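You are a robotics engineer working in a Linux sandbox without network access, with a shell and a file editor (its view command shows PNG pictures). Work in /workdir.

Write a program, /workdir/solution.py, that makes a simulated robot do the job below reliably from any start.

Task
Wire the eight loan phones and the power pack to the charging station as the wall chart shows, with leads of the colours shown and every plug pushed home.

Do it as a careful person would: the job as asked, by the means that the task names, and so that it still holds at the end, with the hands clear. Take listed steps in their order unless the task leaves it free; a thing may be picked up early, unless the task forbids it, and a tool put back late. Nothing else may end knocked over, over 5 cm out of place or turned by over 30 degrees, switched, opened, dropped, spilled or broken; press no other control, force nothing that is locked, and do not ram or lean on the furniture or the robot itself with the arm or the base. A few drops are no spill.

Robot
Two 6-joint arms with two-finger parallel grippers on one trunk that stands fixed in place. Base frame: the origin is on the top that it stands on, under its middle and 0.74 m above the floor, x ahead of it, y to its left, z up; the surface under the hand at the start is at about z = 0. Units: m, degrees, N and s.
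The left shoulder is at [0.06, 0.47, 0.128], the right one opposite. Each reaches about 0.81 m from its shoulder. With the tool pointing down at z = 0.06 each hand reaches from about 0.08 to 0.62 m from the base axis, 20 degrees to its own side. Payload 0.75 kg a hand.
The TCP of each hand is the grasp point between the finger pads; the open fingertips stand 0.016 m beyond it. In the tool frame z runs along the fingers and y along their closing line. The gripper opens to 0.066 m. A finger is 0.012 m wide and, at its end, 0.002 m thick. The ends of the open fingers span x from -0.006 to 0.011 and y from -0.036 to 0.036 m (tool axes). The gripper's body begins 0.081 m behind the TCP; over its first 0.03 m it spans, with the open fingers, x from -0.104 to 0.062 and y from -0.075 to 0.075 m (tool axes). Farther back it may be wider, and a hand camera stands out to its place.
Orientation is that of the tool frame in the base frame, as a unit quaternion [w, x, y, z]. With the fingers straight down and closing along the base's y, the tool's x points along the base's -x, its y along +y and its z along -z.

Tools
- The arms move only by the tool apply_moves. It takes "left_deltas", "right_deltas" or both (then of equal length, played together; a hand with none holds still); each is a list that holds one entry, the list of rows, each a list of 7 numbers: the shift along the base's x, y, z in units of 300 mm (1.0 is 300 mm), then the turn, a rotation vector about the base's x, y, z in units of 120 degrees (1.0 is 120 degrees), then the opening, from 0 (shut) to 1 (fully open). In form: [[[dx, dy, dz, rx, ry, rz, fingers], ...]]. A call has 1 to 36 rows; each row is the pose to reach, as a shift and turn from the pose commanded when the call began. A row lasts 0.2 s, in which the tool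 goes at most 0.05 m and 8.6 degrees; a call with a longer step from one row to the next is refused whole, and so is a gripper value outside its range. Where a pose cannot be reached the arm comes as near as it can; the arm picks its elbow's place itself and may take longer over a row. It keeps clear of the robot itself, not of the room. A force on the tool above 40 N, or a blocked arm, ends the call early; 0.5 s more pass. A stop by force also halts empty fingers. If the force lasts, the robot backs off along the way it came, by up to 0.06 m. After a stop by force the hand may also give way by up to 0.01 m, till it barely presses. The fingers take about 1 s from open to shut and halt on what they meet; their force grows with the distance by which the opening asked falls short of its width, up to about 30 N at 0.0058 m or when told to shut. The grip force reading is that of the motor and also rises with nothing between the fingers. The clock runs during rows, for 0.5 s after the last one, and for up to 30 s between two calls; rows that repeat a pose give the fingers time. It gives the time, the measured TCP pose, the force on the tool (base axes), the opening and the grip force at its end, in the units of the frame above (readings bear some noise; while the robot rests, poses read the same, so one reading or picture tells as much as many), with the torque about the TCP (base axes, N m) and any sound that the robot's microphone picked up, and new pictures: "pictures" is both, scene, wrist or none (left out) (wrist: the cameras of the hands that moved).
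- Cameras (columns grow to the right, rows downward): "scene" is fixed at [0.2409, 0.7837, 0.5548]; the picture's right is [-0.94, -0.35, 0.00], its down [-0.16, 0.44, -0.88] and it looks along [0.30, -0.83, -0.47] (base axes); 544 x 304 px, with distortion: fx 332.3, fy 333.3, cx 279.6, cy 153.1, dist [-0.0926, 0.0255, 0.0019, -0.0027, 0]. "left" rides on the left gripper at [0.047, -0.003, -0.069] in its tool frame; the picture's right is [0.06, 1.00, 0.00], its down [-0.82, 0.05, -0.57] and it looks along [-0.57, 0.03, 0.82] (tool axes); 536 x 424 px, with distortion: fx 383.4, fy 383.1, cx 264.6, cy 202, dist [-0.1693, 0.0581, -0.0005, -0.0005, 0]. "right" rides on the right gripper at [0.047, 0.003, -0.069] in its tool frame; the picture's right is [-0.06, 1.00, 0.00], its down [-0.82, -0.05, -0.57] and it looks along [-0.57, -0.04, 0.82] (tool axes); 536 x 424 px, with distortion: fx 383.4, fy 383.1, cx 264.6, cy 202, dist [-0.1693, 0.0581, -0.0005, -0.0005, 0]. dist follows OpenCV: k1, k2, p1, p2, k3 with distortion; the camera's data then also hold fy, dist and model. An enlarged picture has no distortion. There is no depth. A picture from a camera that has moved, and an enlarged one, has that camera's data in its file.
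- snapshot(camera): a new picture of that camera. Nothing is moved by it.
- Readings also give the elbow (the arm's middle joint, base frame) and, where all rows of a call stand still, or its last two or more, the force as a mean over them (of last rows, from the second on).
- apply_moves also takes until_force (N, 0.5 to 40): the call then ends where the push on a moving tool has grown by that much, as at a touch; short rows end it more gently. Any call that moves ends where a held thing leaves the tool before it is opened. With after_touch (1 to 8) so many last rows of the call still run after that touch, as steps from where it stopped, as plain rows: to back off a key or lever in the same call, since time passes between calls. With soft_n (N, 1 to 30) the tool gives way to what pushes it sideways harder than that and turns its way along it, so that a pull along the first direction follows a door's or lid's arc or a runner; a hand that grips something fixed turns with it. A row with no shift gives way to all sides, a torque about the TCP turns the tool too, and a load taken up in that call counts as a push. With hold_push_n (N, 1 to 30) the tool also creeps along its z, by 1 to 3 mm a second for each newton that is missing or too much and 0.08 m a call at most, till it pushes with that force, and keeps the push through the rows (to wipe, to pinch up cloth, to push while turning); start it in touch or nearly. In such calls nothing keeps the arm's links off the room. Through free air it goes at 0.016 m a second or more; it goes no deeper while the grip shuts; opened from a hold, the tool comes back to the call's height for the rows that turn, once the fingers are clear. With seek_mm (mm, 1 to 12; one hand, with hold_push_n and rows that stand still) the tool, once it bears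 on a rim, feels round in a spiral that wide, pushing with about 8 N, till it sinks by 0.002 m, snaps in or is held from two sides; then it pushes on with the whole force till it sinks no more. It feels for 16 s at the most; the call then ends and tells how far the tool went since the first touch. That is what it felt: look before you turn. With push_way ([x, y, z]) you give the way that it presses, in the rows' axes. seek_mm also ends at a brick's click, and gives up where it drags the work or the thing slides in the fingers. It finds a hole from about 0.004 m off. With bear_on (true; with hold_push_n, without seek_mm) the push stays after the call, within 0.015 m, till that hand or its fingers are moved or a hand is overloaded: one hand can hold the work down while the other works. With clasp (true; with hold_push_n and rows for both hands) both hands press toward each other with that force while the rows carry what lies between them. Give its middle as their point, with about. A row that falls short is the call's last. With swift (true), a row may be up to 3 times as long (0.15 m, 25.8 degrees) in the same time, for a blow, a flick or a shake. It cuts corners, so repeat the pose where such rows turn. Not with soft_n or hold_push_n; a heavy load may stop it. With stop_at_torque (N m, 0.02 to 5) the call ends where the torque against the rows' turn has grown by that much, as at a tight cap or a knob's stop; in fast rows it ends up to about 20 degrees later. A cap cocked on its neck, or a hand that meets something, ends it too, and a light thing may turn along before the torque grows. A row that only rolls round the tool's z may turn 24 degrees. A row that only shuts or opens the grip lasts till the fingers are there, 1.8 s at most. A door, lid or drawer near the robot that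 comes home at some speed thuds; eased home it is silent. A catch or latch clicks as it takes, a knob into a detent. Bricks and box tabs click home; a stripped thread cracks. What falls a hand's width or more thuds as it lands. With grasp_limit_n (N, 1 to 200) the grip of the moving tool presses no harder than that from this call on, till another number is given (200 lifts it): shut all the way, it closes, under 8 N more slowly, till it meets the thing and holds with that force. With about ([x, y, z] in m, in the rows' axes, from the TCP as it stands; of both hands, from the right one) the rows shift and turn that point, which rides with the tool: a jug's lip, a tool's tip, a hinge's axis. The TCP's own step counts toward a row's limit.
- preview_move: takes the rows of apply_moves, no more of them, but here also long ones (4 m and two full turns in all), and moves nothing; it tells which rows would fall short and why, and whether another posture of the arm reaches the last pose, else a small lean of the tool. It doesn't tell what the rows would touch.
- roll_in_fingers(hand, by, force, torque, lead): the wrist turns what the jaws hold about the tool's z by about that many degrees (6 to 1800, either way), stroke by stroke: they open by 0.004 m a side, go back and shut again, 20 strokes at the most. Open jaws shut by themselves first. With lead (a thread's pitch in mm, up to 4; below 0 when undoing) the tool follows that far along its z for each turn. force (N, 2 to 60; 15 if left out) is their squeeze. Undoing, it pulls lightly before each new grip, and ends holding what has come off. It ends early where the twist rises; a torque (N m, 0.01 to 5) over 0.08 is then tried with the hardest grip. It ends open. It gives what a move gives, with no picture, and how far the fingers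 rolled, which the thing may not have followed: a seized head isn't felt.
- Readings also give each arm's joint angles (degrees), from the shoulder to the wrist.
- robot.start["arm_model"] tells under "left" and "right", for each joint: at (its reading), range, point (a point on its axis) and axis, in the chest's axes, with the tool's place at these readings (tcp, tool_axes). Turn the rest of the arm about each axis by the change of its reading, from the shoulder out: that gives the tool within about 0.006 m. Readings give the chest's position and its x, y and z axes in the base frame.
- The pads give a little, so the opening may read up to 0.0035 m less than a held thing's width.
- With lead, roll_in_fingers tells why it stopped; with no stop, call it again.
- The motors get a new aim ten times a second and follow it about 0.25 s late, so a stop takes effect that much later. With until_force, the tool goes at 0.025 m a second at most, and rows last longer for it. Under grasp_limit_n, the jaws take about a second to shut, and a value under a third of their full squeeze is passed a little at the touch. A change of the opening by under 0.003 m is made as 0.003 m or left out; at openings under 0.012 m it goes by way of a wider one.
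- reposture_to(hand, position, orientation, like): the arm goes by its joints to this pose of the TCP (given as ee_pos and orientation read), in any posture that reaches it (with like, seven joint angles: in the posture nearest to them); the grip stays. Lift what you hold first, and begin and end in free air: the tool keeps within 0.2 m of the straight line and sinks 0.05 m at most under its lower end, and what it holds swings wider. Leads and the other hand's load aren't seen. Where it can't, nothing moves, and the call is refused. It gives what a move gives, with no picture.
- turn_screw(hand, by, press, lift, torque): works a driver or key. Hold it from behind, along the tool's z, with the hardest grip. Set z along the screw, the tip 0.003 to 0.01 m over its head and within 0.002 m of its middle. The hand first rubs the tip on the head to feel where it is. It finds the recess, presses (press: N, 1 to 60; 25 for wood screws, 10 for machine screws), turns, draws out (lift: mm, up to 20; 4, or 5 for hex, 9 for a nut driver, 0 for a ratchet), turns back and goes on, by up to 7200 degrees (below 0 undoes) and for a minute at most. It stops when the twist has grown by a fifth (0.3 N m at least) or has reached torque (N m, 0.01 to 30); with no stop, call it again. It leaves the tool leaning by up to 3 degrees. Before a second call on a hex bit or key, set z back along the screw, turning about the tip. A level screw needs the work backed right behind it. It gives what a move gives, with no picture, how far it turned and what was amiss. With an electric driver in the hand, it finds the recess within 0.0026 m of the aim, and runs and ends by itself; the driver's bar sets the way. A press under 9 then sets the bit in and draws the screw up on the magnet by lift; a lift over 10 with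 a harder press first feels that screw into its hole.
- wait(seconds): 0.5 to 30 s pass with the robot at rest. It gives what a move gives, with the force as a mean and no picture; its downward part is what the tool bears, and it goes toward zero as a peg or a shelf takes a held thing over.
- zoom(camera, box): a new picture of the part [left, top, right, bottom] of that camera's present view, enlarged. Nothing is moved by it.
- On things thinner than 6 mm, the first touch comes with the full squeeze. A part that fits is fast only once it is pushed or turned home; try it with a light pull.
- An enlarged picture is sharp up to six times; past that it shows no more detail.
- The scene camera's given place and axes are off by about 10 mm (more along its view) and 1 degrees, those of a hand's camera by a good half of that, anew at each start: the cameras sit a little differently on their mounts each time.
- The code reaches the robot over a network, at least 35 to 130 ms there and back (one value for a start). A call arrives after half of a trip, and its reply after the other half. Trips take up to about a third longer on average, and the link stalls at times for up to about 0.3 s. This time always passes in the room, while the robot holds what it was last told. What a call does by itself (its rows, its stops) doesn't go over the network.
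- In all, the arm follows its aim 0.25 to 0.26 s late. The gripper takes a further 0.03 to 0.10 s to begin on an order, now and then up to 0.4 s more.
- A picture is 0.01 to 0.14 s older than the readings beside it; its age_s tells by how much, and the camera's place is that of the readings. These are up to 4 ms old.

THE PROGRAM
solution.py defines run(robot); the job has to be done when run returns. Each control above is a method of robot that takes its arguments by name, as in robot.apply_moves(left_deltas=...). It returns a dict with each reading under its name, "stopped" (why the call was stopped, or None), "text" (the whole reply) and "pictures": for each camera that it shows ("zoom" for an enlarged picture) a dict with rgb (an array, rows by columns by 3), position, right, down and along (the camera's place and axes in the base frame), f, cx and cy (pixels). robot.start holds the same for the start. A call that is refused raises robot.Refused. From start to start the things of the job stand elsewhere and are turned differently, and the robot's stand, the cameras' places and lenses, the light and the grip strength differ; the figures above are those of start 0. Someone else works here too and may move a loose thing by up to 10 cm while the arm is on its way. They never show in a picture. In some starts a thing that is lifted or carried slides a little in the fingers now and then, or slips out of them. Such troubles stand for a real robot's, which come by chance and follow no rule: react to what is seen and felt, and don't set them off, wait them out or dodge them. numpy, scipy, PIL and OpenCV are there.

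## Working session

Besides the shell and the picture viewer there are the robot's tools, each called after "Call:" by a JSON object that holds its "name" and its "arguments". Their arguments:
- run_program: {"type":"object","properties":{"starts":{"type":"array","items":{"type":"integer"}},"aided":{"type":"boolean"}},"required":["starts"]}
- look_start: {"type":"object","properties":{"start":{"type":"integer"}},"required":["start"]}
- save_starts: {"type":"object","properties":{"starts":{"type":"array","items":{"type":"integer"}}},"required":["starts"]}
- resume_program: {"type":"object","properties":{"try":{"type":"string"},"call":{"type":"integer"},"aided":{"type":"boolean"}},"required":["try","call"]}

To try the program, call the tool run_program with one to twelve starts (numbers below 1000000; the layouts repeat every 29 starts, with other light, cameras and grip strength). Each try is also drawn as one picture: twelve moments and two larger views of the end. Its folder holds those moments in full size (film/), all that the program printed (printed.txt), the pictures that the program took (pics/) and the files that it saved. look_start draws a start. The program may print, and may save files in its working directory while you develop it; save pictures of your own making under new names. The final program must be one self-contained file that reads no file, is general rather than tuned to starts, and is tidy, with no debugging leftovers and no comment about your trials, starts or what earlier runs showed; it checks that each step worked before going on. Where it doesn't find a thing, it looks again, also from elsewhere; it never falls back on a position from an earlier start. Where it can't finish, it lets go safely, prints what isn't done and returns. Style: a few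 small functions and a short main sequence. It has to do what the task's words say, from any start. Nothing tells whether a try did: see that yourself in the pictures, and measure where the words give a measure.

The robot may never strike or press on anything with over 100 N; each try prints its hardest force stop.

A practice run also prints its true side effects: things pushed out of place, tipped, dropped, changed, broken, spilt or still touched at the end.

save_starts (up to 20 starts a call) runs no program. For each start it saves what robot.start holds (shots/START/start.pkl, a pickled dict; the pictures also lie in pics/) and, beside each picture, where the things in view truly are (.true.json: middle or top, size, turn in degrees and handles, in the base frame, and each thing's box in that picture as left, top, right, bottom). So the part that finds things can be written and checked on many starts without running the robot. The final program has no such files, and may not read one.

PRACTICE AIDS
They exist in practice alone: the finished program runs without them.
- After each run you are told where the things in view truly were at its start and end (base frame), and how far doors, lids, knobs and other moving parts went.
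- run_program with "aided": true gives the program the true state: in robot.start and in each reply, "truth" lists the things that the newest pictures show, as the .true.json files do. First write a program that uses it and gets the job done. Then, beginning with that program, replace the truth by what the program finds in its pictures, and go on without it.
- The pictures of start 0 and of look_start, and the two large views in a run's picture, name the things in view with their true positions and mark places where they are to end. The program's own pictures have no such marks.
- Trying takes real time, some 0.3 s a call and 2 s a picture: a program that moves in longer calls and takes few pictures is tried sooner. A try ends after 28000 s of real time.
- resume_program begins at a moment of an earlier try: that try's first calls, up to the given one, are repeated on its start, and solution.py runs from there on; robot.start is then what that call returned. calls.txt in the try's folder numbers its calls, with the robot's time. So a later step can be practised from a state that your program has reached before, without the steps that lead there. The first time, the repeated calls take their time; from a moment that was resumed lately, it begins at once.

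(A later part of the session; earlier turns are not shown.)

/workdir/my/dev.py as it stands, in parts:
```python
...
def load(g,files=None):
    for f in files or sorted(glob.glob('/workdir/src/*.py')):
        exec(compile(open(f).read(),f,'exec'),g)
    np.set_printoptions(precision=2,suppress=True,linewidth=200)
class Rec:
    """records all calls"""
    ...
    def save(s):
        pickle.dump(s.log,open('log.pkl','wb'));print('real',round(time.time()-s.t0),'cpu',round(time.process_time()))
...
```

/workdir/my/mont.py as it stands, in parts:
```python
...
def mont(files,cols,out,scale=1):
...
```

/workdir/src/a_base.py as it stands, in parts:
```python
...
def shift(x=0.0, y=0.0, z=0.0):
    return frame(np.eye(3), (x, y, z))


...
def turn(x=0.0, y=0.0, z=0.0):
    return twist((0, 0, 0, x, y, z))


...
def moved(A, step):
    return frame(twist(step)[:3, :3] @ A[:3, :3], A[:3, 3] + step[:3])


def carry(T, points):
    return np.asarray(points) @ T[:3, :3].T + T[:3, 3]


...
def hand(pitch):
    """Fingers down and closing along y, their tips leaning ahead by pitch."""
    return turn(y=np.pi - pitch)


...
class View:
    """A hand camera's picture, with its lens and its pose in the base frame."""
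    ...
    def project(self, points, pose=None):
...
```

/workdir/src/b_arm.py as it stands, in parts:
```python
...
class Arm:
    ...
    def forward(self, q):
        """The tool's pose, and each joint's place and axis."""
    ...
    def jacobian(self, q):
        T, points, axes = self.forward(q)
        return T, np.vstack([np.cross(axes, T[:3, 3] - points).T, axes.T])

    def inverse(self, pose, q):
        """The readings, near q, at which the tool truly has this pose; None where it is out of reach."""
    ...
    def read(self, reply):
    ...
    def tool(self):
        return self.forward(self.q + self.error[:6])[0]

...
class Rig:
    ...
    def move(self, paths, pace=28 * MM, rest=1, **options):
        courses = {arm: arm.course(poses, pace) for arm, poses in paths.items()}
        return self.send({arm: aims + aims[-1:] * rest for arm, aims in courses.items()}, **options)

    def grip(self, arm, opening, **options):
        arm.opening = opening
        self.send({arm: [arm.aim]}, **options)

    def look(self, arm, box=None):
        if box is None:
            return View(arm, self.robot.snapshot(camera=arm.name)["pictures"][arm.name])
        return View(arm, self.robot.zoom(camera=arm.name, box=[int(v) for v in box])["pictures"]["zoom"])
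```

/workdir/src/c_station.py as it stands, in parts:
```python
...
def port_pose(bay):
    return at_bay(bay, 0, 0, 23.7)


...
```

```bash
cd /workdir; cat src/b_arm.py; cat src/c_station.py; cat my/dev.py; cat solution.py
```

```text
# ---------------------------------------------------------------- arms

OPEN = 66 * MM
PLAY = np.array([0.12, 0.9, 0.42, 0.12, 0.28, 0.05]) * DEG   # how far friction lets each joint trail its command
STIFFNESS = np.array([150.0, 150.0, 250.0, 35.0, 70.0, 25.0])   # N m per radian


class Trouble(Exception):
    """A step did not work."""


class Arm:
    """Kinematics, calibration and state of one arm; q are the joint angles as the motors read them."""

    def __init__(self, name, start):
        model, joints = start["arm_model"][name], [0, 1, 3, 4, 5, 6]
        chest = frame(np.transpose(start["chest axes"]), start["chest position"])
        self.name, self.side = name, 1 if name == "left" else -1
        self.zero = np.radians(model["at"])[joints]
        self.limits = np.radians(model["range"])[joints]
        self.points = carry(chest, np.array(model["point"])[joints])
        self.axes = [chest[:3, :3] @ axis / norm(axis) for axis in np.array(model["axis"])[joints]]
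        self.tip = chest @ frame(Rotation.from_matrix(np.transpose(model["tool_axes"])).as_matrix(), model["tcp"])
        self.error, self.opening = np.zeros(12), OPEN   # joint offsets, then the camera's offset on its mount
        self.read(start)
        self.aim = self.q
        picture = start["pictures"][name]
        axes = Rotation.from_matrix(np.c_[picture["right"], picture["down"], picture["along"]]).as_matrix()
        self.mount = inv(self.forward(self.q)[0]) @ frame(axes, picture["position"])

    def forward(self, q):
        """The tool's pose, and each joint's place and axis."""
        T, points, axes = np.eye(4), [], []
        for point, axis, angle in zip(self.points, self.axes, q - self.zero):
            points.append(T[:3, :3] @ point + T[:3, 3])
            axes.append(T[:3, :3] @ axis)
            R = cv2.Rodrigues(axis * angle)[0]
            T = T @ frame(R, point - R @ point)
        return T @ self.tip, np.array(points), np.array(axes)

    def jacobian(self, q):
        T, points, axes = self.forward(q)
        return T, np.vstack([np.cross(axes, T[:3, 3] - points).T, axes.T])

    def inverse(self, pose, q):
        """The readings, near q, at which the tool truly has this pose; None where it is out of reach."""
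        for _ in range(25):
            T, J = self.jacobian(q + self.error[:6])
            miss = gap(T, pose)
            if abs(miss).max() < 1e-5:
                return q if ((q > self.limits[:, 0] + 3 * DEG) & (q < self.limits[:, 1] - 3 * DEG)).all() else None
            step = np.linalg.solve(J.T @ J + 1e-6 * np.eye(6), J.T @ miss)
            q = q + step * min(1, 0.4 / abs(step).max())
        return None

    def read(self, reply):
        get = lambda key: np.array(reply[f"{self.name}_{key}"], float)
        q = np.radians(np.delete(get("joint angles"), 2))
        T, J = self.jacobian(q)
        told = frame(Rotation.from_quat(np.roll(get("orientation"), -1)).as_matrix(), get("ee_pos"))
        weight = np.array([10, 10, 10, 1, 1, 1]) ** 2   # the position is told more finely than the angles
        self.q = q + np.linalg.solve(J.T * weight @ J + np.eye(6), J.T * weight @ gap(T, told))
        self.width, self.force = float(get("width")), get("ft_force")

    @property
    def tool(self):
        return self.forward(self.q + self.error[:6])[0]

    @property
    def camera(self):
        return self.mount @ twist(self.error[6:])

    def course(self, poses, pace):
        """Joint aims, one a row, that lead the tool through the poses against the joints' friction."""
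        aims, q, lead, here = [], self.q, np.clip(self.aim - self.q, -PLAY, PLAY), self.tool
        for pose in poses:
            way = gap(here, pose)
            rows = int(max(norm(way[:3]) / pace, norm(way[3:]) / (5.5 * DEG))) + 1
            for row in range(1, rows + 1):
                goal = self.inverse(moved(here, way * row / rows), q)
                if goal is None:
                    raise Trouble(f"out of the {self.name} arm's reach")
                lead = np.where(abs(goal - q) > 0.02 * DEG, np.sign(goal - q) * PLAY, lead)
                aims.append(goal + lead)
                q = goal
            here = pose
        return aims

    def rows(self, aims):
        start = self.forward(self.aim)[0]
        scale = np.repeat([0.3, 120 * DEG], 3)
        return [[[*map(float, gap(start, self.forward(aim)[0]) / scale), float(self.opening / OPEN)] for aim in aims]]


class Rig:
    """Both arms and their cameras."""

    def __init__(self, robot):
        self.robot = robot
        self.arms = self.left, self.right = Arm("left", robot.start), Arm("right", robot.start)

    def send(self, courses, pressing=False, **options):
        """Plays joint aims; tells whether all of them ran."""
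        length = max(map(len, courses.values()))
        for first in range(0, length, 36):
            part = {arm: (aims + aims[-1:] * length)[first:min(first + 36, length)] for arm, aims in courses.items()}
            reply = self.robot.apply_moves(**{f"{arm.name}_deltas": arm.rows(aims) for arm, aims in part.items()}, **options)
            cut = bool(reply["stopped"]) or "out of reach" in reply["text"]
            for arm in self.arms:
                arm.read(reply)
                if cut:
                    arm.aim = arm.q
                elif arm in part:
                    arm.aim = part[arm][-1] if pressing else arm.q + np.clip(part[arm][-1] - arm.q, -PLAY, PLAY)
            self.reply = reply
            if cut:
                return False
        return True

    def move(self, paths, pace=28 * MM, rest=1, **options):
        courses = {arm: arm.course(poses, pace) for arm, poses in paths.items()}
        return self.send({arm: aims + aims[-1:] * rest for arm, aims in courses.items()}, **options)

    def grip(self, arm, opening, **options):
        arm.opening = opening
        self.send({arm: [arm.aim]}, **options)

    def look(self, arm, box=None):
        if box is None:
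            return View(arm, self.robot.snapshot(camera=arm.name)["pictures"][arm.name])
        return View(arm, self.robot.zoom(camera=arm.name, box=[int(v) for v in box])["pictures"]["zoom"])


# ---------------------------------------------------------------- the station, and calibrating the arms on it
# Station frame: origin on the table under the middle of the front, x into the station, y to the left.

BAYS = range(1, 9)
PORT = (19, 11), lambda u, v: -block(u, v, 13.2, 5.6)
SOCKET = (16, 9), lambda u, v: 0.4 * block(u, v, 10.9, 5.1) - 1.4 * block(u, v, 9.5, 3.7)
JACK = (14, 12), lambda u, v: -disc(u, v, 6.5)
VOLTS = (18, 8), lambda u, v: -lettering(u, v, "5V", 13.2, 6, 12)
LABEL = (39, 25), lambda u, v: block(u, v, 30, 15.5) - 0.35 * block(u, v, 25, 8)


def numeral(bay):
    return (23, 23), lambda u, v: lettering(u, v, str(bay), 12, 17.5)


def at_bay(bay, x, y, z):
    return shift(x * MM, ((5 - bay) * 68 + y) * MM, z * MM)


def port_pose(bay):
    return at_bay(bay, 0, 0, 23.7)


def phone_pose(bay):
    return at_bay(bay, 50.3, 0, 62.65)


DC_IN = at_bay(8, 0, -58.2, 23.7)
MARKS = [(DC_IN @ UPRIGHT, JACK)] + [mark for bay in BAYS for mark in (
    (port_pose(bay) @ UPRIGHT, PORT), (phone_pose(bay) @ UPRIGHT, SOCKET),
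    (at_bay(bay, 0, 0.64, 6.06) @ UPRIGHT, VOLTS), (at_bay(bay, 90.85, 0, 69.75) @ LYING, LABEL))]


def fit_camera(view, prior, points, pixels, sigma, scale):
    """Moves a view's pose so that the points fall on their pixels; gives the misses and the covariance."""
    miss = lambda x: (view.project(points, prior @ twist(x)) - pixels).ravel() / 0.3
    x, spread = solve(miss, gap(np.eye(4), inv(prior) @ view.pose), sigma, np.geomspace(scale * 8, scale, 6))
    view.pose = prior @ twist(x)
    return norm(miss(x).reshape(-1, 2), axis=1) * 0.3, spread


def find_numerals(view):
    """The station's rough pose from the row of numerals on its top, and where they show."""
    step, best = 1.25 * MM, (0, None)
    patterns = [numeral(bay)[1](*grid((23, 23), step / MM)) for bay in BAYS]
    for yaw in np.arange(-20, 21, 4) * DEG:
        plane = shift(0.42, 0, 0.042) @ turn(z=yaw) @ LYING
        patch = view.flat(view.grey, plane, (1.0, 0.5), step)
        votes = sum(np.roll(ndimage.maximum_filter(np.maximum(correlate(patch, pattern) - 0.5, 0), (9, 15)),
                            round((5 - bay) * 68 * MM / step), 1) for bay, pattern in zip(BAYS, patterns))
        votes = cv2.GaussianBlur(votes, (0, 0), 2)
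        if votes.max() > best[0]:
            v, u = (np.unravel_index(votes.argmax(), votes.shape) - np.array(votes.shape) // 2) * step
            best = votes.max(), plane @ shift(u, v) @ inv(LYING) @ shift(-0.0136, 0, -0.042)
    if best[0] < 0.45:
        return None
    planes = {bay: best[1] @ at_bay(bay, 13.6, 0.3, 41.8) @ LYING for bay in BAYS}
    seen = [(planes[bay][:3, 3], view.project(point)) for bay in BAYS
            for point, score in [spot(view, planes[bay], numeral(bay), 14 * MM)] if score > 0.6]
    if len(seen) < 2:
        return None
    fit_camera(view, view.pose, *map(np.array, zip(*seen)), [0.004] * 3 + [0.005] * 3, 10)
    return best[1]


def sight_station(view, station, reaches):
    """The camera's pose in the station's frame and the weight to give it, or None."""
    prior = view.pose
    for reach in reaches:
        seen = [((station @ plane)[:3, 3], view.project(point)) for plane, mark in MARKS
                for point, score in [spot(view, station @ plane, mark, reach * MM)] if score > 0.62]
        if len(seen) < 5:
            return None
        miss, spread = fit_camera(view, prior, *map(np.array, zip(*seen)), [0.01] * 3 + [0.05] * 3, reach / 2)
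    if (miss < 1).sum() < max(5, 0.6 * len(seen)):
        return None
    spread = spread + np.diag([0.5 * MM] * 3 + [0.1 * DEG] * 3) ** 2
    return inv(station) @ view.pose, inv(np.linalg.cholesky(spread))


def calibrate(rig, station, sights):
    """Fits the joint offsets, the cameras' mounts and the station's pose to all sights of the station."""
    def place(x):
        rig.left.error, rig.right.error = x[:12], x[12:24]
        return shift(*x[24:27]) @ turn(z=x[27])

    def misses(x):
        station = place(x)
        return np.concatenate([
            weight @ gap(np.eye(4), inv(view.arm.forward(view.q + view.arm.error[:6])[0] @ view.arm.camera) @ station @ seen)
            for view, seen, weight in sights])

    sigma = ([2.5 * DEG] * 6 + [5 * MM] * 3 + [0.6 * DEG] * 3) * 2 + [1, 1, 0.3 * MM, 1]
    start = np.r_[rig.left.error, rig.right.error, station[:3, 3], heading(station)]
    return place(solve(misses, start, sigma, [100, 10, 3])[0])


def find_station(rig):
    for x, y, pitch in ((0.24, 0.15, 0), (0.3, 0.13, 10), (0.2, 0.2, -10)):
        rig.move({arm: [shift(x, arm.side * y, 0.19) @ hand(pitch * DEG)] for arm in rig.arms})
        sights = []
        for view in map(rig.look, rig.arms):
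            station = find_numerals(view)
            if station is not None and (sight := sight_station(view, station, (12, 5, 2))):
                sights.append((view, *sight))
        if len(sights) == 2:
            return calibrate(rig, station, sights), sights
    raise Trouble("the charging station was not found")


def survey_station(rig):
    """Finds the station and calibrates both arms by looking at it from several sides."""
    station, sights = find_station(rig)
    for x, y_left, y_right, z, yaw, pitch, roll in (
            (-60, 230, -50, 130, -22, 5, 8), (-60, 240, -70, 65, 0, 28, 0), (-50, 170, -150, 120, 22, 25, -10),
            (-70, 70, -190, 65, 0, 15, 0), (-70, 90, -200, 140, 15, 30, 12), (-60, 140, -140, 70, -20, 0, 0)):
        rig.move({arm: [station @ shift(x * MM, y * MM, z * MM) @ turn(z=yaw * DEG) @ turn(x=roll * DEG) @ hand(pitch * DEG)]
                  for arm, y in zip(rig.arms, (y_left, y_right))})
        for view in map(rig.look, rig.arms):
            if sight := sight_station(view, station, (10, 4, 2)):
                sights.append((view, *sight))
        station = calibrate(rig, station, sights)
    rig.sights = sights
    return station
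import sys,glob,pickle,time,os,traceback
import numpy as np
def load(g,files=None):
    for f in files or sorted(glob.glob('/workdir/src/*.py')):
        exec(compile(open(f).read(),f,'exec'),g)
    np.set_printoptions(precision=2,suppress=True,linewidth=200)
class Rec:
    """records all calls"""
    def __init__(s,robot): s.r=robot;s.start=robot.start;s.Refused=robot.Refused;s.log=[('start',{},robot.start)];s.t0=time.time()
    def __getattr__(s,n):
        def f(**k):
            r=getattr(s.r,n)(**k);s.log.append((n,k,r))
            odd=[l for l in r['text'].split('\n') if not l.startswith(('left_','right_','chest','time_s','left joints','right joints','stops so far')) and 'times; it has' not in l and l.strip()]
            if odd: print('   [%d]'%(len(s.log)-1),n,odd)
            return r
        return f
    def save(s):
        pickle.dump(s.log,open('log.pkl','wb'));print('real',round(time.time()-s.t0),'cpu',round(time.process_time()))
class Replay:
    class Refused(Exception): pass
    def __init__(s,f): s.log=pickle.load(open(f,'rb'));s.start=s.log[0][2];s.i=0
    def __getattr__(s,n):
        def f(**k):
            s.i+=1;assert s.log[s.i][0]==n,(s.i,n,s.log[s.i][0]);return s.log[s.i][2]
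        return f
import sys;sys.path.insert(0,'/workdir/my')
from dev import *;load(globals())

def overhead(arm,point,yaw,distance):
    for lean in range(0,60,5):
        tool=shift(*point)@turn(z=yaw)@hand((lean-35)*DEG)
        tool=tool@shift(*-carry(arm.camera,(0,0,distance)))
        q=arm.inverse(tool,arm.zero)
        if q is not None and q[2]>35*DEG: return tool

def run(robot):
    robot=Rec(robot)
    try:
        rig=Rig(robot)
        station=survey_station(rig)
        print('station',station[:3,3]*1000,heading(station)/DEG,len(rig.sights))
        for a in rig.arms: print(a.name,a.error[:6]/DEG,a.error[6:9]*1000,a.error[9:]/DEG)
        print('res',np.array([gap(v.arm.forward(v.q+v.arm.error[:6])[0]@v.arm.camera@shift(0,0,.12),station@seen@shift(0,0,.12))/np.repeat([MM,DEG],3) for v,seen,w in rig.sights]).std(0))
        views=[]
        rig.move({a:[station@shift(-0.08,y,0.19)@hand(45*DEG)] for a,y in zip(rig.arms,(0.15,-0.12))})
        views+=[rig.look(a) for a in rig.arms]
        for yl,yr in((.07,-.32),(.2,-.19),(.33,-.06)):
            rig.move({a:[overhead(a,carry(station,(-.16,y,0)),heading(station),0.29)] for a,y in zip(rig.arms,(yl,yr))})
            views+=[rig.look(a) for a in rig.arms]
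        pickle.dump(dict(station=station,err=[a.error for a in rig.arms],aim=[a.aim for a in rig.arms],views=[dict(v.__dict__,arm=v.arm.name) for v in views],n=len(robot.log)-1),open('state.pkl','wb'))
        print(robot.preview_move(left_deltas=[[[0,0,0.1,0,0,0,1]]])['text'])
    except Exception: traceback.print_exc(file=sys.stdout)
    robot.save()
```

```bash
cd /workdir; cat my/mont.py; sed -i "s/and 'times; it has' not in l and l.strip()/and 'times; it has' not in l and l.strip() and l.strip()!='taken'/" my/dev.py; cat > my/st.py <<'EOF'
import sys;sys.path.insert(0,'/workdir/my')
from dev import *;load(globals())
from mont import mont
def state(s,run='006'):
    d=f'/workdir/runs/{run}_start{s}/'
    st=pickle.load(open(d+'state.pkl','rb'))
    vs=[]
    for v in st['views']:
        o=View.__new__(View);o.__dict__.update(v);vs.append(o)
    st['views']=vs
    return st
EOF
python3 - <<'EOF'
import sys;sys.path.insert(0,'/workdir/my')
from st import *
st=state(0)
mont([v.rgb.astype('uint8') for v in st['views']],3,'/workdir/my/m.png',1)
EOF
```

```text
import sys,cv2,numpy as np
def mont(files,cols,out,scale=1):
    ims=[cv2.imread(f) if isinstance(f,str) else f for f in files]
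    ims=[cv2.resize(i,None,fx=scale,fy=scale,interpolation=cv2.INTER_CUBIC if scale>1 else cv2.INTER_AREA) for i in ims]
    h=max(i.shape[0] for i in ims);w=max(i.shape[1] for i in ims)
    rows=(len(ims)+cols-1)//cols
    M=np.zeros((rows*h,cols*w,3),np.uint8)
    for k,i in enumerate(ims):
        M[k//cols*h:k//cols*h+i.shape[0],k%cols*w:k%cols*w+i.shape[1]]=i
    cv2.imwrite(out,M)
if __name__=='__main__':
    mont(sys.argv[4:],int(sys.argv[2]),sys.argv[1],float(sys.argv[3]))
```

View /workdir/my/m.png

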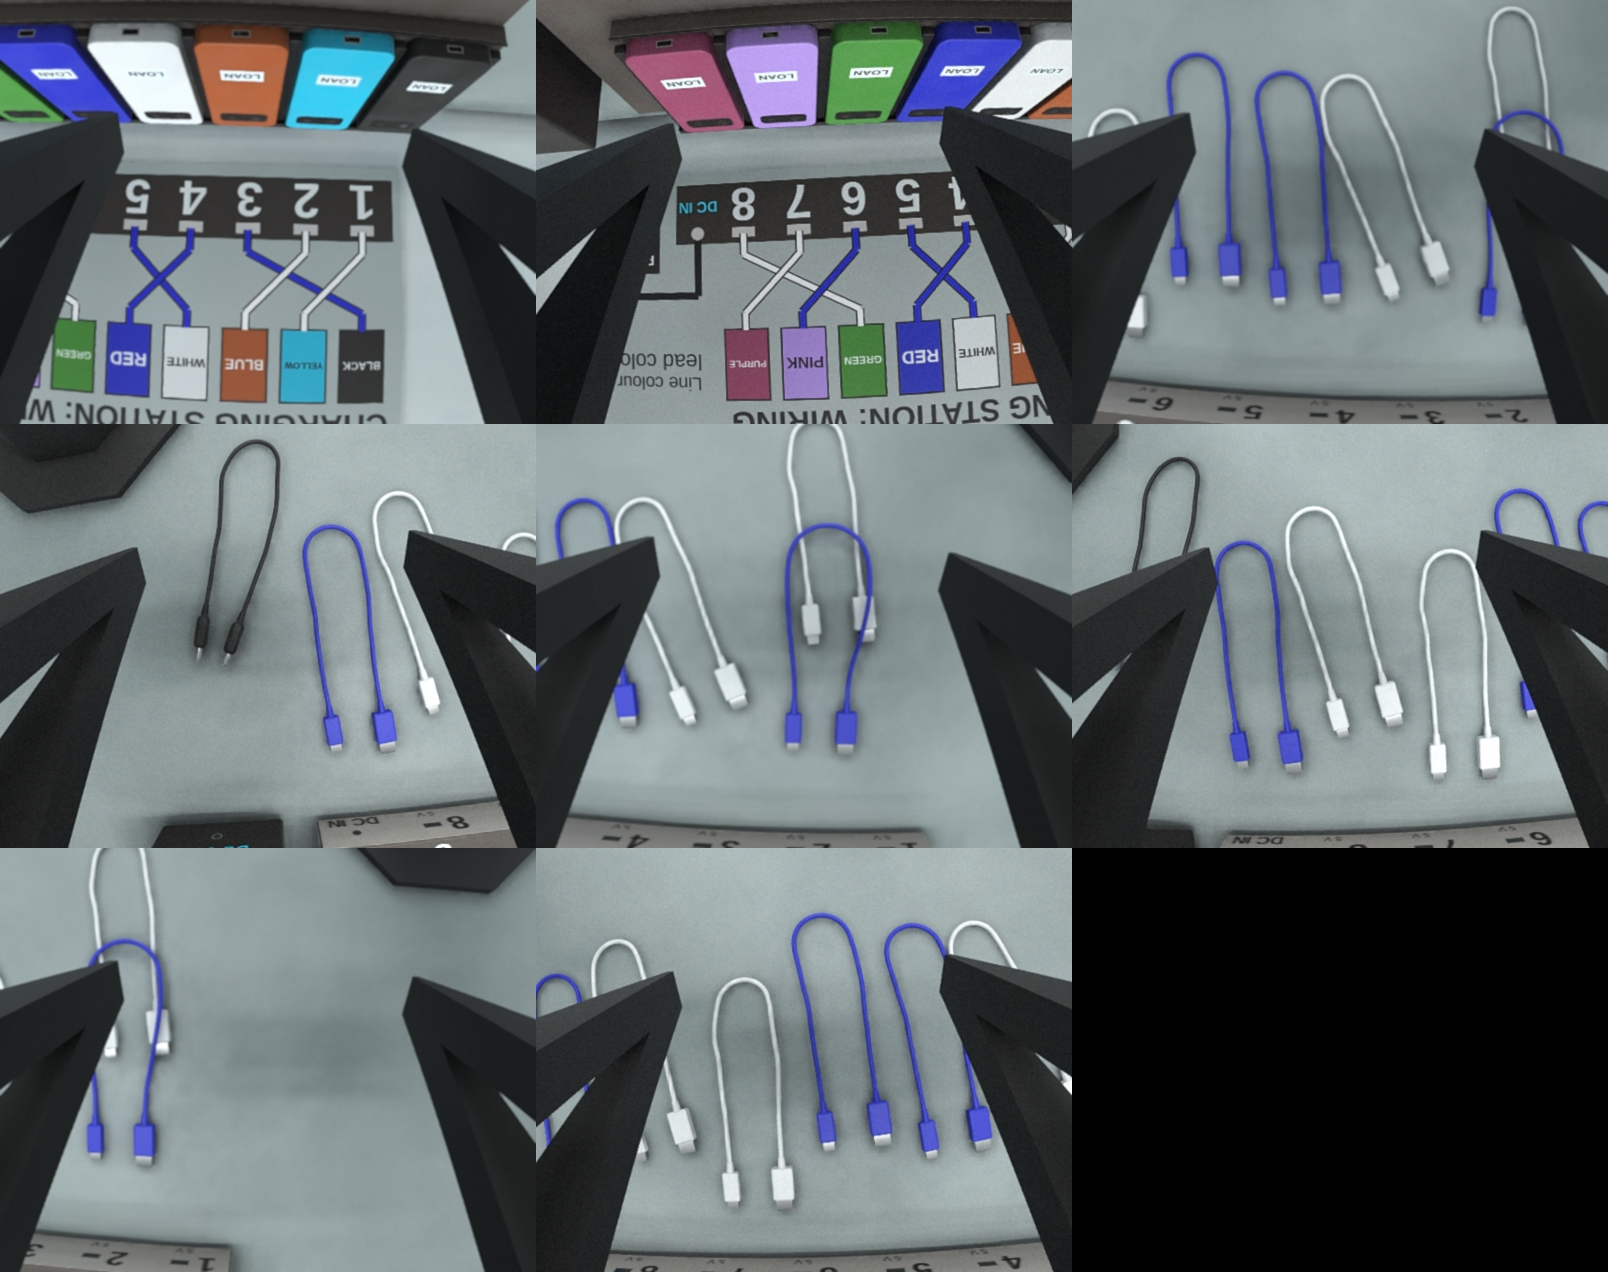

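```bash
cd /workdir; cat >> my/st.py <<'EOF'
def show(ims,cols=3,scale=1,out='/workdir/my/m.png'):
    L=[]
    for i in ims:
        i=np.asarray(i)
        if i.dtype==bool: i=i*255
        i=np.clip(i,0,255).astype('uint8')
        L.append(np.ascontiguousarray(i[...,::-1]) if i.ndim==3 else np.dstack([i]*3))
    mont(L,cols,out,scale)
EOF
python3 - <<'EOF'
import json,glob
f=sorted(glob.glob('/workdir/shots/0/pics/*.true.json'))
print(f)
d=json.load(open(f[0]))
print(json.dumps(d)[:1500])
EOF
cat runs/006_start0/printed.txt | grep -v taken | tail -20; ls runs/006_start0; tail -5 runs/006_start0/calls.txt | cut -c1-300
```

```text
['/workdir/shots/0/pics/000_left.true.json', '/workdir/shots/0/pics/000_right.true.json', '/workdir/shots/0/pics/000_scene.true.json']
{"time_s": 0.0, "things": [{"name": "white lead", "centre": [0.19, 0.214, 0.002], "corners": [[0.267, 0.203, 0.004], [0.26, 0.243, 0.004], [0.13, 0.22, 0.002], [0.135, 0.192, 0.002]], "top_z": 0.004}, {"name": "wide plug", "centre": [0.28, 0.245, 0.004], "size": [0.016, 0.008, 0.042], "yaw": -83.0, "tilt": 90, "foot_top_z": [0.0, 0.009]}, {"name": "narrow plug", "centre": [0.284, 0.206, 0.004], "size": [0.012, 0.007, 0.038], "yaw": -83.0, "tilt": 90, "foot_top_z": [0.0, 0.007]}, {"name": "red lead", "centre": [0.275, 0.217, 0.006], "corners": [[0.349, 0.194, 0.004], [0.347, 0.234, 0.004], [0.223, 0.238, 0.009], [0.224, 0.194, 0.005]], "top_z": 0.012, "box": [313, -34, 399, 34]}, {"name": "wide plug", "centre": [0.367, 0.234, 0.004], "size": [0.016, 0.008, 0.042], "yaw": -91.0, "tilt": 90, "foot_top_z": [0.0, 0.009], "box": [350, 32, 379, 87]}, {"name": "narrow plug", "centre": [0.366, 0.194, 0.004], "size": [0.012, 0.007, 0.038], "yaw": -91.0, "tilt": 90, "foot_top_z": [0.0, 0.007], "box": [303, 31, 324, 80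]}, {"name": "white lead", "centre": [0.256, 0.091, 0.002], "corners": [[0.333, 0.102, 0.004], [0.315, 0.138, 0.004], [0.196, 0.081, 0.002], [0.209, 0.056, 0.002]], "top_z": 0.004, "box": [169, -35, 244, 6]}, {"name": "wide plug", "centre": [0.333, 0.146, 0.004], "size": [0.016, 0.008, 0.042], "yaw": -67.0, "tilt": 90, "foot_top_z": [0.0, 0.009], "box": [235, -23, 270, 38]}, {"name": "narrow plug", "centre": [0.349, 0.11, 0.004], "size": [0.012, 0.007, 0.038], "yaw": -67.0,
station [441.07  -4.12   0.04] -1.018553218910447 13
left [ 0.42  0.41  0.44 -2.31  1.87  0.28] [-0.41  1.15  8.48] [-0.66  0.15  0.09]
right [ 1.87  0.49  0.03 -3.09 -0.69 -2.94] [-3.05  4.51  0.55] [ 0.17  0.19 -0.03]
res [0.4  0.3  0.52 0.1  0.12 0.06]
   [34] preview_move ['every row is in reach']
every row is in reach
real 67 cpu 5
calls.txt
film
film.png
log.pkl
pics
printed.txt
solution.py
state.pkl
30 28.5 s snapshot
31 30.4 s apply_moves
32 30.5 s snapshot
33 30.6 s snapshot
34 30.8 s preview_move
```

```bash
cd /workdir; cat >> my/dev.py <<'EOF'
def restore(g,robot,d):
    """rig and station as at the end of the survey in run folder d"""
    log=pickle.load(open(f'/workdir/runs/{d}/log.pkl','rb'));st=pickle.load(open(f'/workdir/runs/{d}/state.pkl','rb'))
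    class S: start=log[0][2]
    rig=g['Rig'](S);rig.robot=robot
    last=[r for n,k,r in log[:st['n']+1] if n=='apply_moves'][-1]
    for a,e,aim in zip(rig.arms,st['err'],st['aim']): a.error=e;a.aim=aim;a.read(last)
    return rig,st['station']
def keep(views,name='views.pkl',**more):
    pickle.dump(dict(views=[dict(v.__dict__,arm=v.arm.name) for v in views],**more),open(name,'wb'))
EOF
cat >> my/st.py <<'EOF'
def kept(d,name='views.pkl'):
    st=pickle.load(open(f'/workdir/runs/{d}/{name}','rb'));vs=[]
    for v in st['views']:
        o=View.__new__(View);o.__dict__.update(v);vs.append(o)
    st['views']=vs
    return st
def wire(img,view,T,lo,hi,col=(0,255,0),k=1):
    P=np.array(list(itertools.product(*zip(lo,hi))))*MM
    px=(view.project(carry(T,P))+0.5)*k-0.5
    for i in range(8):
        for b in (1,2,4):
            if not i&b: cv2.line(img,tuple((px[i]*16).astype(int)),tuple((px[i|b]*16).astype(int)),col,1,cv2.LINE_AA,4)
    return img
def u8(v): return np.ascontiguousarray(v.rgb.astype('uint8'))
EOF
cat > solution.py <<'EOF'
import sys;sys.path.insert(0,'/workdir/my')
from dev import *;load(globals())

def run(robot):
    robot=Rec(robot);views=[]
    try:
        rig,station=restore(globals(),robot,'006_start0')
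        a=rig.left
        plug=shift(0.367,0.234,0.00425)@turn(z=-1*DEG)@shift(0.021)   # tip
        p=25*DEG
        G=shift(-0.025,0,-0.00425+0.001+0.006*np.sin(p))@hand(p)@shift(z=-0.016)
        def rep(n,goal):
            g=gap(goal,a.tool);print(n,g[:3]/MM,g[3:]/DEG,'F',a.force,'w',a.width,rig.reply['left_finger_force'])
        a.opening=0.04
        rig.move({a:[shift(z=0.05)@plug@G]});views.append(rig.look(a));rep('above',shift(z=0.05)@plug@G)
        a.opening=0.028
        rig.move({a:[shift(z=0.01)@plug@G]},pace=0.015);views.append(rig.look(a));rep('near',shift(z=0.01)@plug@G)
        rig.move({a:[plug@G]},pace=0.004,rest=2);views.append(rig.look(a));rep('at',plug@G)
        rig.grip(a,0);views.append(rig.look(a));rep('shut',plug@G)
        rig.move({a:[shift(z=0.02)@plug@G]},pace=0.01);views.append(rig.look(a));rep('up',shift(z=0.02)@plug@G)
        views.append(rig.look(a,(180,100,360,242)))
        goal=station@port_pose(3)
        rig.move({a:[goal@shift(-0.02)@G,goal@shift(-0.008)@G]},pace=0.012,rest=2);views.append(rig.look(a));rep('pre',goal@shift(-0.008)@G)
        views.append(rig.look(a,(160,100,380,274)))
        keep(views,plug=plug,G=G,goal=goal,station=station)
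        pickle.dump(dict(station=station,err=[a.error for a in rig.arms],aim=[a.aim for a in rig.arms],n=len(robot.log)-1),open('state.pkl','wb'))
    except Exception: traceback.print_exc(file=sys.stdout)
    robot.save()
EOF
```

```text
(no output)
```

Call:
{"name": "resume_program", "arguments": {"try": "006_start0", "call": 33}}

```text
start 0: the program ran to its end; ended at 43 s after 14 calls; force stops 0; side effects: cs red lead a is still touched; picture: runs/007_start0/film.png
truly, at the start (base frame, m): white lead middle [0.19, 0.214, 0.002]; wide plug middle [0.28, 0.245, 0.004], turned -83.0 degrees; narrow plug middle [0.284, 0.206, 0.004], turned -83.0 degrees; red lead middle [0.275, 0.217, 0.006]; wide plug middle [0.367, 0.234, 0.004], turned -91.0 degrees; narrow plug middle [0.366, 0.194, 0.004], turned -91.0 degrees; white lead middle [0.256, 0.091, 0.002]; wide plug middle [0.333, 0.146, 0.004], turned -67.0 degrees; narrow plug middle [0.349, 0.11, 0.004], turned -67.0 degrees; red lead middle [0.26, 0.034, 0.002]; wide plug middle [0.35, 0.066, 0.004], turned -83.0 degrees; narrow plug middle [0.354, 0.026, 0.004], turned -83.0 degrees; red lead middle [0.247, -0.038, 0.002]; wide plug middle [0.339, -0.01, 0.004], turned -86.0 degrees; narrow plug middle [0.341, -0.05, 0.004], turned -86.0 degrees; white lead middle [0.291, -0.106, 0.002]
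truly, at the end (base frame, m): white lead middle [0.19, 0.214, 0.002]; wide plug middle [0.28, 0.245, 0.004], turned -83.0 degrees; narrow plug middle [0.284, 0.206, 0.004], turned -83.0 degrees; red lead middle [0.313, 0.147, 0.012]; wide plug middle [0.415, 0.128, 0.024], turned -91.0 degrees; narrow plug middle [0.377, 0.187, 0.004], turned -59.0 degrees; white lead middle [0.257, 0.09, 0.002]; wide plug middle [0.337, 0.143, 0.004], turned -65.0 degrees; narrow plug middle [0.349, 0.11, 0.004], turned -67.0 degrees; red lead middle [0.26, 0.034, 0.002]; wide plug middle [0.35, 0.066, 0.004], turned -83.0 degrees; narrow plug middle [0.354, 0.026, 0.004], turned -83.0 degrees; red lead middle [0.247, -0.038, 0.002]; wide plug middle [0.339, -0.01, 0.004], turned -86.0 degrees; narrow plug middle [0.341, -0.05, 0.004], turned -86.0 degrees; white lead middle [0.291, -0.106, 0.002]
above [-3.02  4.22  0.06] [ 1.01 -0.39 -0.5 ] F [ 1.6 -0.6  6.6] w 0.04 0.0
near [-5.05  2.91 -3.36] [ 0.22  0.27 -0.58] F [ 0.1 -2.6  6.9] w 0.0279 0.1
at [-2.47  3.46 -2.81] [ 0.42  0.2  -0.11] F [-7.7  5.5  4.4] w 0.0279 0.1
shut [-1.35  2.46 -3.11] [ 0.22 -0.06 -0.07] F [-5.2  5.   4.5] w 0.0149 30.2
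up [-0.17  0.24 -2.23] [ 0.07  0.35 -0.21] F [ 0.1  0.9 -9.8] w 0.0149 29.9
pre [-0.5   0.12 -3.66] [-0.04  0.17  0.13] F [-9.8 11.1  1.3] w 0.0149 29.8
real 27 cpu 1
```

```bash
cd /workdir; python3 - <<'EOF'
import sys;sys.path.insert(0,'/workdir/my')
from st import *
st=kept('007_start0');V=st['views'];ims=[]
for i,v in enumerate(V):
    im=u8(v)
    P=st['plug'] if i<4 else v.tool@inv(st['G'])
    wire(im,v,P,(-12,-6,-2.25),(0,6,2.25));wire(im,v,P,(-34,-8,-4.25),(-12,8,4.25))
    if i>5: wire(im,v,st['goal'],(0,-6.6,-2.8),(0,6.6,2.8),(255,255,0))
    for s in (-1,1): wire(im,v,v.tool,(-6,s*v.width*500,16),(6,s*(v.width*500+2),16),(0,255,255))
    ims.append(im)
show(ims)
EOF
```

```text
(no output)
```

View /workdir/my/m.png

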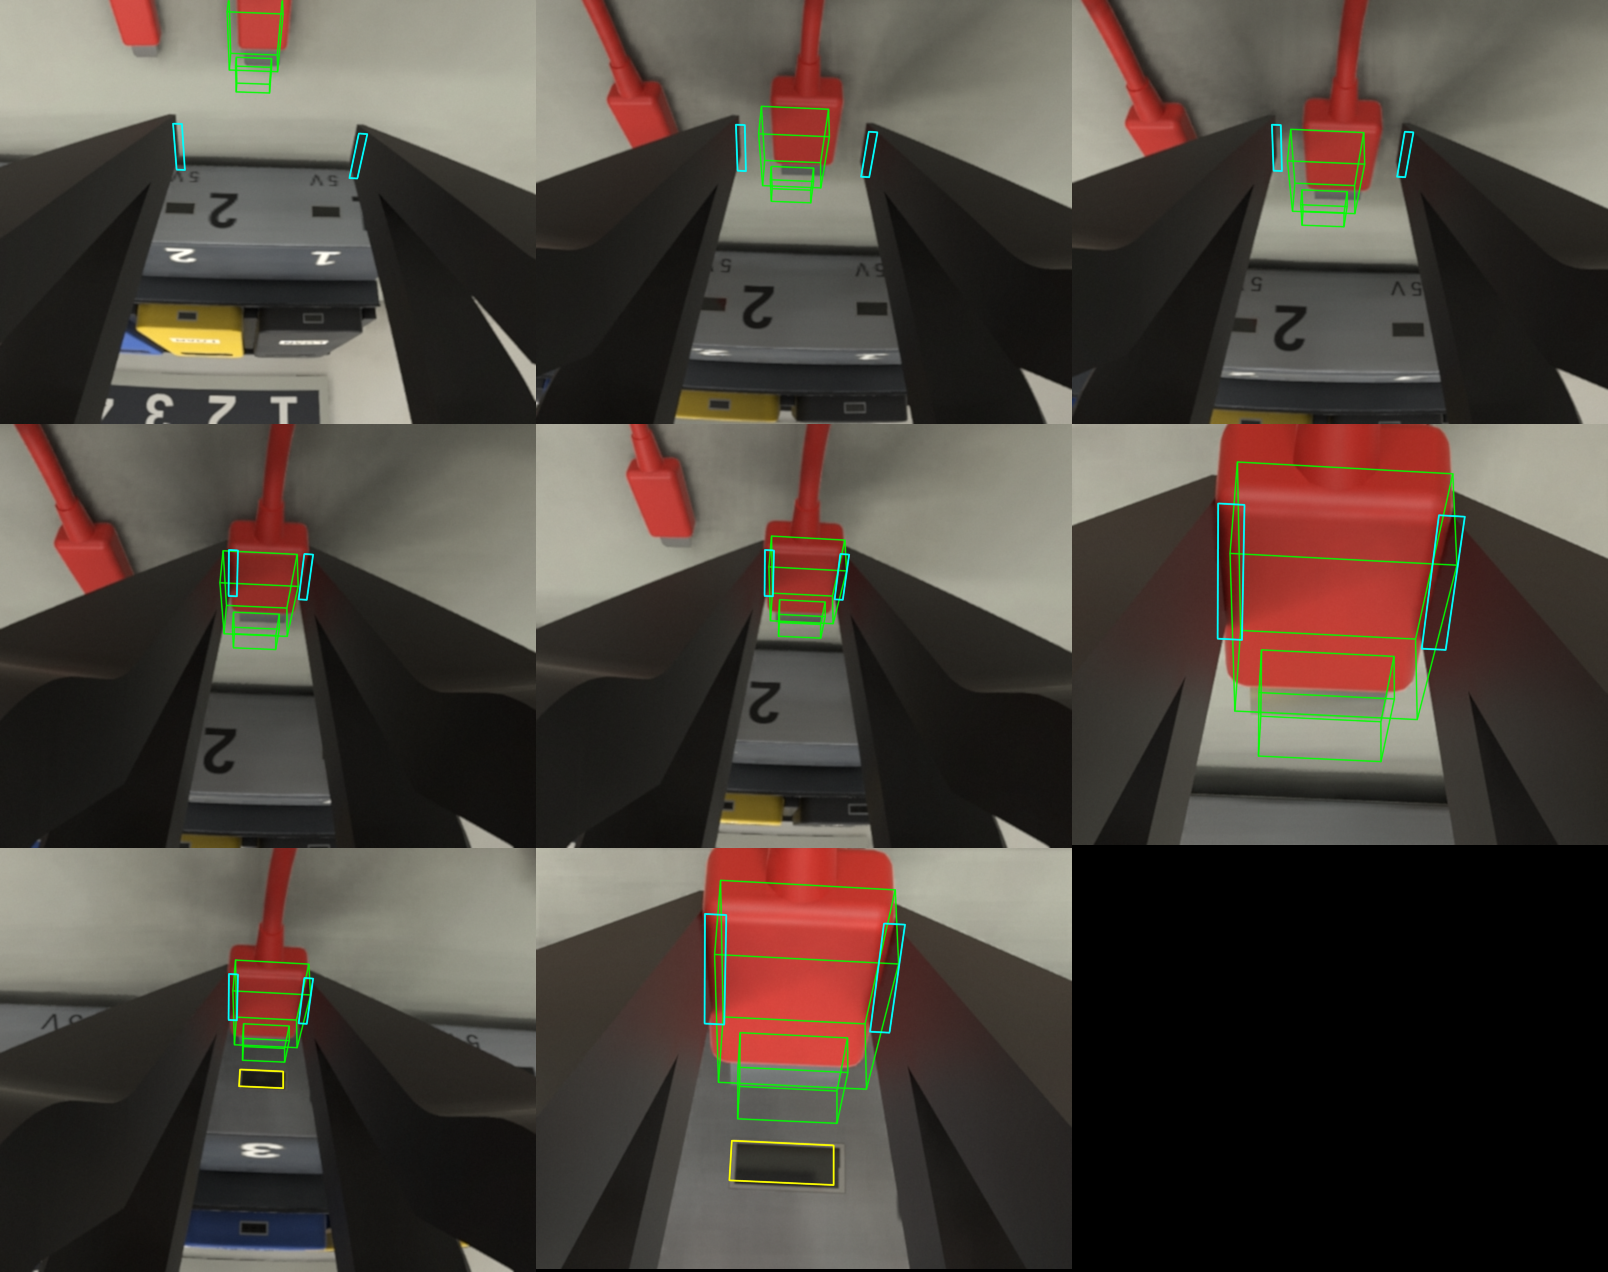

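```bash
cd /workdir; cat > my/track.py <<'EOF'
import sys;sys.path.insert(0,'/workdir/my')
from st import *
logs=[pickle.load(open(f'/workdir/runs/{d}/log.pkl','rb')) for d in ('006_start0','007_start0')]
calls=logs[0][1:34]+logs[1][1:]
a=Arm('left',logs[0][0][2]);cmd=a.forward(a.q)[0]
for n,k,r in calls:
    if n!='apply_moves':continue
    rows=np.array(k['left_deltas'][0]);q0=a.q
    Q=[]
    for row in rows: Q.append(a.inverse(moved(cmd,row[:6]*np.repeat([0.3,120*DEG],3)),Q[-1] if Q else a.q))
    cmd=moved(cmd,rows[-1][:6]*np.repeat([0.3,120*DEG],3))
    a.read(r)
    print(len(rows),'dq',(a.q-q0)/DEG,'cmd-q',(Q[-1]-a.q)/DEG,'tau',(a.jacobian(a.q)[1].T@np.r_[a.force,r['left_moment']]))
EOF
python3 my/track.py
```

```text
5 dq [  9.06 -13.13  26.3    0.04 -13.72   8.76] cmd-q [ 0.21 -1.    0.6   0.13 -0.46  0.43] tau [-0.42 -0.13 -4.37 -0.31 -2.67 -0.02]
8 dq [-19.25   6.85   1.65  -6.06 -13.09 -39.5 ] cmd-q [ 0.24  1.14 -0.89 -0.95 -0.23  0.75] tau [-0.24  0.97  4.76  0.26  3.16  0.06]
7 dq [  3.65  -4.61  25.02 -25.71 -33.75  47.91] cmd-q [ 0.47  1.3  -0.63 -0.63  0.3   1.18] tau [-0.28 -1.8  -3.01 -0.41 -0.74  0.1 ]
6 dq [  6.38   5.78 -19.48   6.67  15.3   19.74] cmd-q [-0.2   1.29 -1.61  0.93  0.62 -0.28] tau [-1.36  1.01  4.65  0.2   2.4  -0.06]
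6 dq [  5.36  18.77 -21.12  13.44   8.94 -26.25] cmd-q [ 0.05  1.41 -1.96  0.43  0.88 -0.5 ] tau [-1.01  0.91  5.07  0.    3.19 -0.03]
6 dq [  5.96   1.03 -11.93 -17.63  23.37  14.42] cmd-q [ 0.07  1.18 -1.71 -0.08  0.92  0.48] tau [-2.02  1.13  5.07  0.68  3.53  0.01]
10 dq [-17.31  -4.31  14.89  31.89 -15.41 -51.17] cmd-q [ 0.13  1.15 -0.6  -0.42  0.52  0.26] tau [ 0.08 -2.38 -1.59 -0.03 -0.38 -0.03]
10 dq [ 17.21 -22.66  20.99 -47.5  -12.89  56.98] cmd-q [ 0.24 -0.73 -0.36 -0.18  0.89  0.6 ] tau [ 1.27  1.11 -3.34 -0.46 -2.7   0.06]
16 dq [-11.94  35.73 -64.93  77.78  63.28 -19.97] cmd-q [-0.01  0.94 -0.99  0.23  0.7  -0.17] tau [ 2.77  1.74  4.76 -0.42  4.22  0.04]
6 dq [-11.09 -22.76  38.06  -7.32  -7.77 -19.55] cmd-q [ 0.09 -1.2   0.53 -0.62 -0.48 -0.94] tau [-1.24  0.56 -4.01  0.59 -2.77 -0.02]
6 dq [-16.1  -14.18  17.94  -8.92   0.39 -18.65] cmd-q [ 0.25 -0.77  0.72 -0.76 -0.36 -0.61] tau [-0.34  0.37 -3.77  0.67 -2.61 -0.01]
12 dq [ 24.41  -0.07  27.88 -44.13 -73.08  42.64] cmd-q [ 0.1   1.44 -0.14 -0.3  -0.54  0.49] tau [-0.38 -2.18 -2.19 -0.36 -0.08  0.04]
4 dq [-0.16  5.54  3.1  -4.73 -7.89  6.64] cmd-q [-0.09  1.87 -0.68 -0.31  0.16  0.57] tau [ 0.54 -2.47 -2.38 -0.13 -0.35  0.06]
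5 dq [-0.22  1.74  0.02 -1.9  -1.18  2.3 ] cmd-q [-0.06  1.91 -1.47 -0.09 -0.15  0.36] tau [ 0.02 -0.32  2.8   0.45  1.65  0.07]
1 dq [ 0.01  0.18 -0.07 -0.54 -0.3   0.62] cmd-q [-0.07  1.73 -1.39  0.44  0.15 -0.26] tau [-0.42 -0.6   1.94  0.19  1.44  0.04]
4 dq [-0.15 -2.7  -1.78  4.8   3.56 -5.61] cmd-q [ 0.09 -0.15 -1.43 -0.06  0.38  0.47] tau [-0.11  3.48  2.75  0.25  0.19 -0.07]
13 dq [  4.62  16.65 -25.58   4.13   9.54  -1.48] cmd-q [-0.14  1.31 -1.87  0.3   0.98 -0.15] tau [-0.36  0.49  4.45  0.45  2.42 -0.03]
```

```bash
cd /workdir; cat > my/track.py <<'EOF'
import sys;sys.path.insert(0,'/workdir/my')
from st import *
logs=[pickle.load(open(f'/workdir/runs/{d}/log.pkl','rb')) for d in ('006_start0','007_start0')]
calls=logs[0][1:34]+logs[1][1:]
a=Arm('left',logs[0][0][2]);cmd=a.forward(a.q)[0]
for n,k,r in calls:
    if n!='apply_moves':continue
    rows=np.array(k['left_deltas'][0]);q0=a.q
    Q=[]
    for row in rows: Q.append(a.inverse(moved(cmd,row[:6]*np.repeat([0.3,120*DEG],3)),Q[-1] if Q else a.q))
    cmd=moved(cmd,rows[-1][:6]*np.repeat([0.3,120*DEG],3))
    a.read(r)
    T,P,A=a.forward(a.q)
    tau=np.r_[np.cross(A[:3],P[4]-P[:3])@a.force,A[3:]@r['left_moment']]
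    est=a.q-tau/STIFFNESS
    print(len(rows),'cmd-q',(Q[-1]-a.q)/DEG,'defl',-tau/STIFFNESS/DEG,'drift',gap(cmd,a.forward(est)[0])/np.repeat([MM,DEG],3))
print(calls[-3][2]['text'])
EOF
python3 my/track.py
```

```text
5 cmd-q [ 0.21 -1.    0.6   0.13 -0.46  0.43] defl [ 0.17 -0.97  0.39  0.13 -0.29  0.05] drift [ 0.42 -0.13  0.86 -0.01 -0.02 -0.35]
8 cmd-q [ 0.24  1.14 -0.89 -0.95 -0.23  0.75] defl [-0.04  0.83 -0.37 -0.16 -0.31 -0.13] drift [-2.21  1.26 -0.77 -0.38  0.63 -0.38]
7 cmd-q [ 0.47  1.3  -0.63 -0.63  0.3   1.18] defl [ 0.13  0.3   0.46 -0.19 -0.24 -0.23] drift [-2.75  3.84  0.97  0.03  0.08 -0.88]
6 cmd-q [-0.2   1.29 -1.61  0.93  0.62 -0.28] defl [ 0.21  0.48 -0.54  0.21  0.33  0.15] drift [-3.55  1.7   1.1   0.19 -0.48 -0.41]
6 cmd-q [ 0.05  1.41 -1.96  0.43  0.88 -0.5 ] defl [ 0.16  0.85 -0.44  0.12  0.32  0.06] drift [-3.02  4.16 -2.83  0.35  0.03  0.22]
6 cmd-q [ 0.07  1.18 -1.71 -0.08  0.92  0.48] defl [ 0.1   0.76 -0.45 -0.21  0.35 -0.03] drift [-1.2   2.56 -2.59  0.55  0.21 -0.76]
10 cmd-q [ 0.13  1.15 -0.6  -0.42  0.52  0.26] defl [-0.03  0.77  0.28  0.15  0.28  0.06] drift [-2.78  2.03 -1.09 -0.19  0.55  0.17]
10 cmd-q [ 0.24 -0.73 -0.36 -0.18  0.89  0.6 ] defl [ 0.16 -1.26  0.26 -0.2   0.1  -0.15] drift [-0.78  0.49  0.46  0.04 -0.13 -1.  ]
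16 cmd-q [-0.01  0.94 -0.99  0.23  0.7  -0.17] defl [-0.17  0.65 -0.3   0.21  0.3  -0.09] drift [ 0.65  0.7  -0.78  0.08  0.07  0.44]
6 cmd-q [ 0.09 -1.2   0.53 -0.62 -0.48 -0.94] defl [-0.07 -1.13  0.37 -0.14 -0.29  0.04] drift [-0.01 -0.38  1.14  0.23  0.42  0.92]
6 cmd-q [ 0.25 -0.77  0.72 -0.76 -0.36 -0.61] defl [-0.28 -1.07  0.31 -0.12  0.23  0.02] drift [ 0.02  0.74  4.39 -0.31  0.15  0.97]
12 cmd-q [ 0.1   1.44 -0.14 -0.3  -0.54  0.49] defl [ 0.09  0.71  0.43 -0.15 -0.33 -0.09] drift [-2.36  2.66  1.48  0.22  0.05 -0.35]
4 cmd-q [-0.09  1.87 -0.68 -0.31  0.16  0.57] defl [-0.2   0.76  0.44 -0.12 -0.31 -0.15] drift [-3.25  3.02  2.06 -0.21 -0.06 -0.6 ]
5 cmd-q [-0.06  1.91 -1.47 -0.09 -0.15  0.36] defl [-0.23  0.78 -0.24 -0.15 -0.31 -0.16] drift [-3.33  4.99  1.83  0.17 -0.03 -0.41]
1 cmd-q [-0.07  1.73 -1.39  0.44  0.15 -0.26] defl [-0.05  0.74 -0.14 -0.08 -0.32 -0.1 ] drift [-3.54  3.51  1.29 -0.04 -0.2  -0.44]
4 cmd-q [ 0.09 -0.15 -1.43 -0.06  0.38  0.47] defl [ 0.08 -1.17 -0.53  0.17  0.28  0.17] drift [-3.22  2.84  2.09 -0.16 -0.01 -0.15]
13 cmd-q [-0.14  1.31 -1.87  0.3   0.98 -0.15] defl [-0.14  0.73 -0.47  0.09  0.17  0.06] drift [-3.29  3.38 -1.97 -0.02  0.08 -0.22]
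time_s: 43.2
left_ee_pos: [0.4051, 0.1246, 0.0387]
left_orientation: [0.212, -0.005, 0.977, -0.029]
left_ft_force: [-9.8, 11.1, 1.3]
left_mean force: [-9.2, 11.0, 0.45]
left_moment: [-0.15, -0.13, -0.09]
left_width: 0.0149
left_finger_force: 29.8
left_joint angles: [51.9, 23.0, 0.0, 99.5, -25.7, 42.3, 69.2]
left_elbow: [0.1658, 0.3351, 0.3811]
right_ee_pos: [0.2805, -0.0573, 0.2137]
right_orientation: [-0.325, 0.034, 0.945, 0.006]
right_ft_force: [-8.4, -9.1, -2.5]
right_mean force: [-7.19, -8.75, -2.86]
right_moment: [0.11, -0.13, -0.07]
right_width: 0.066
right_finger_force: 0.1
right_joint angles: [49.8, 39.0, 0.0, 41.9, 34.3, 119.4, 65.7]
right_elbow: [0.212, -0.29, 0.3238]
left joints allow a turn about the tool's z of: [240.0, -100.0]
chest position: [-0.0002, -0.0002, 0.1278]
chest axes: [[1.0, 0.0, 0.0], [0.0, 1.0, 0.0], [0.0, 0.0, 1.0]]
```

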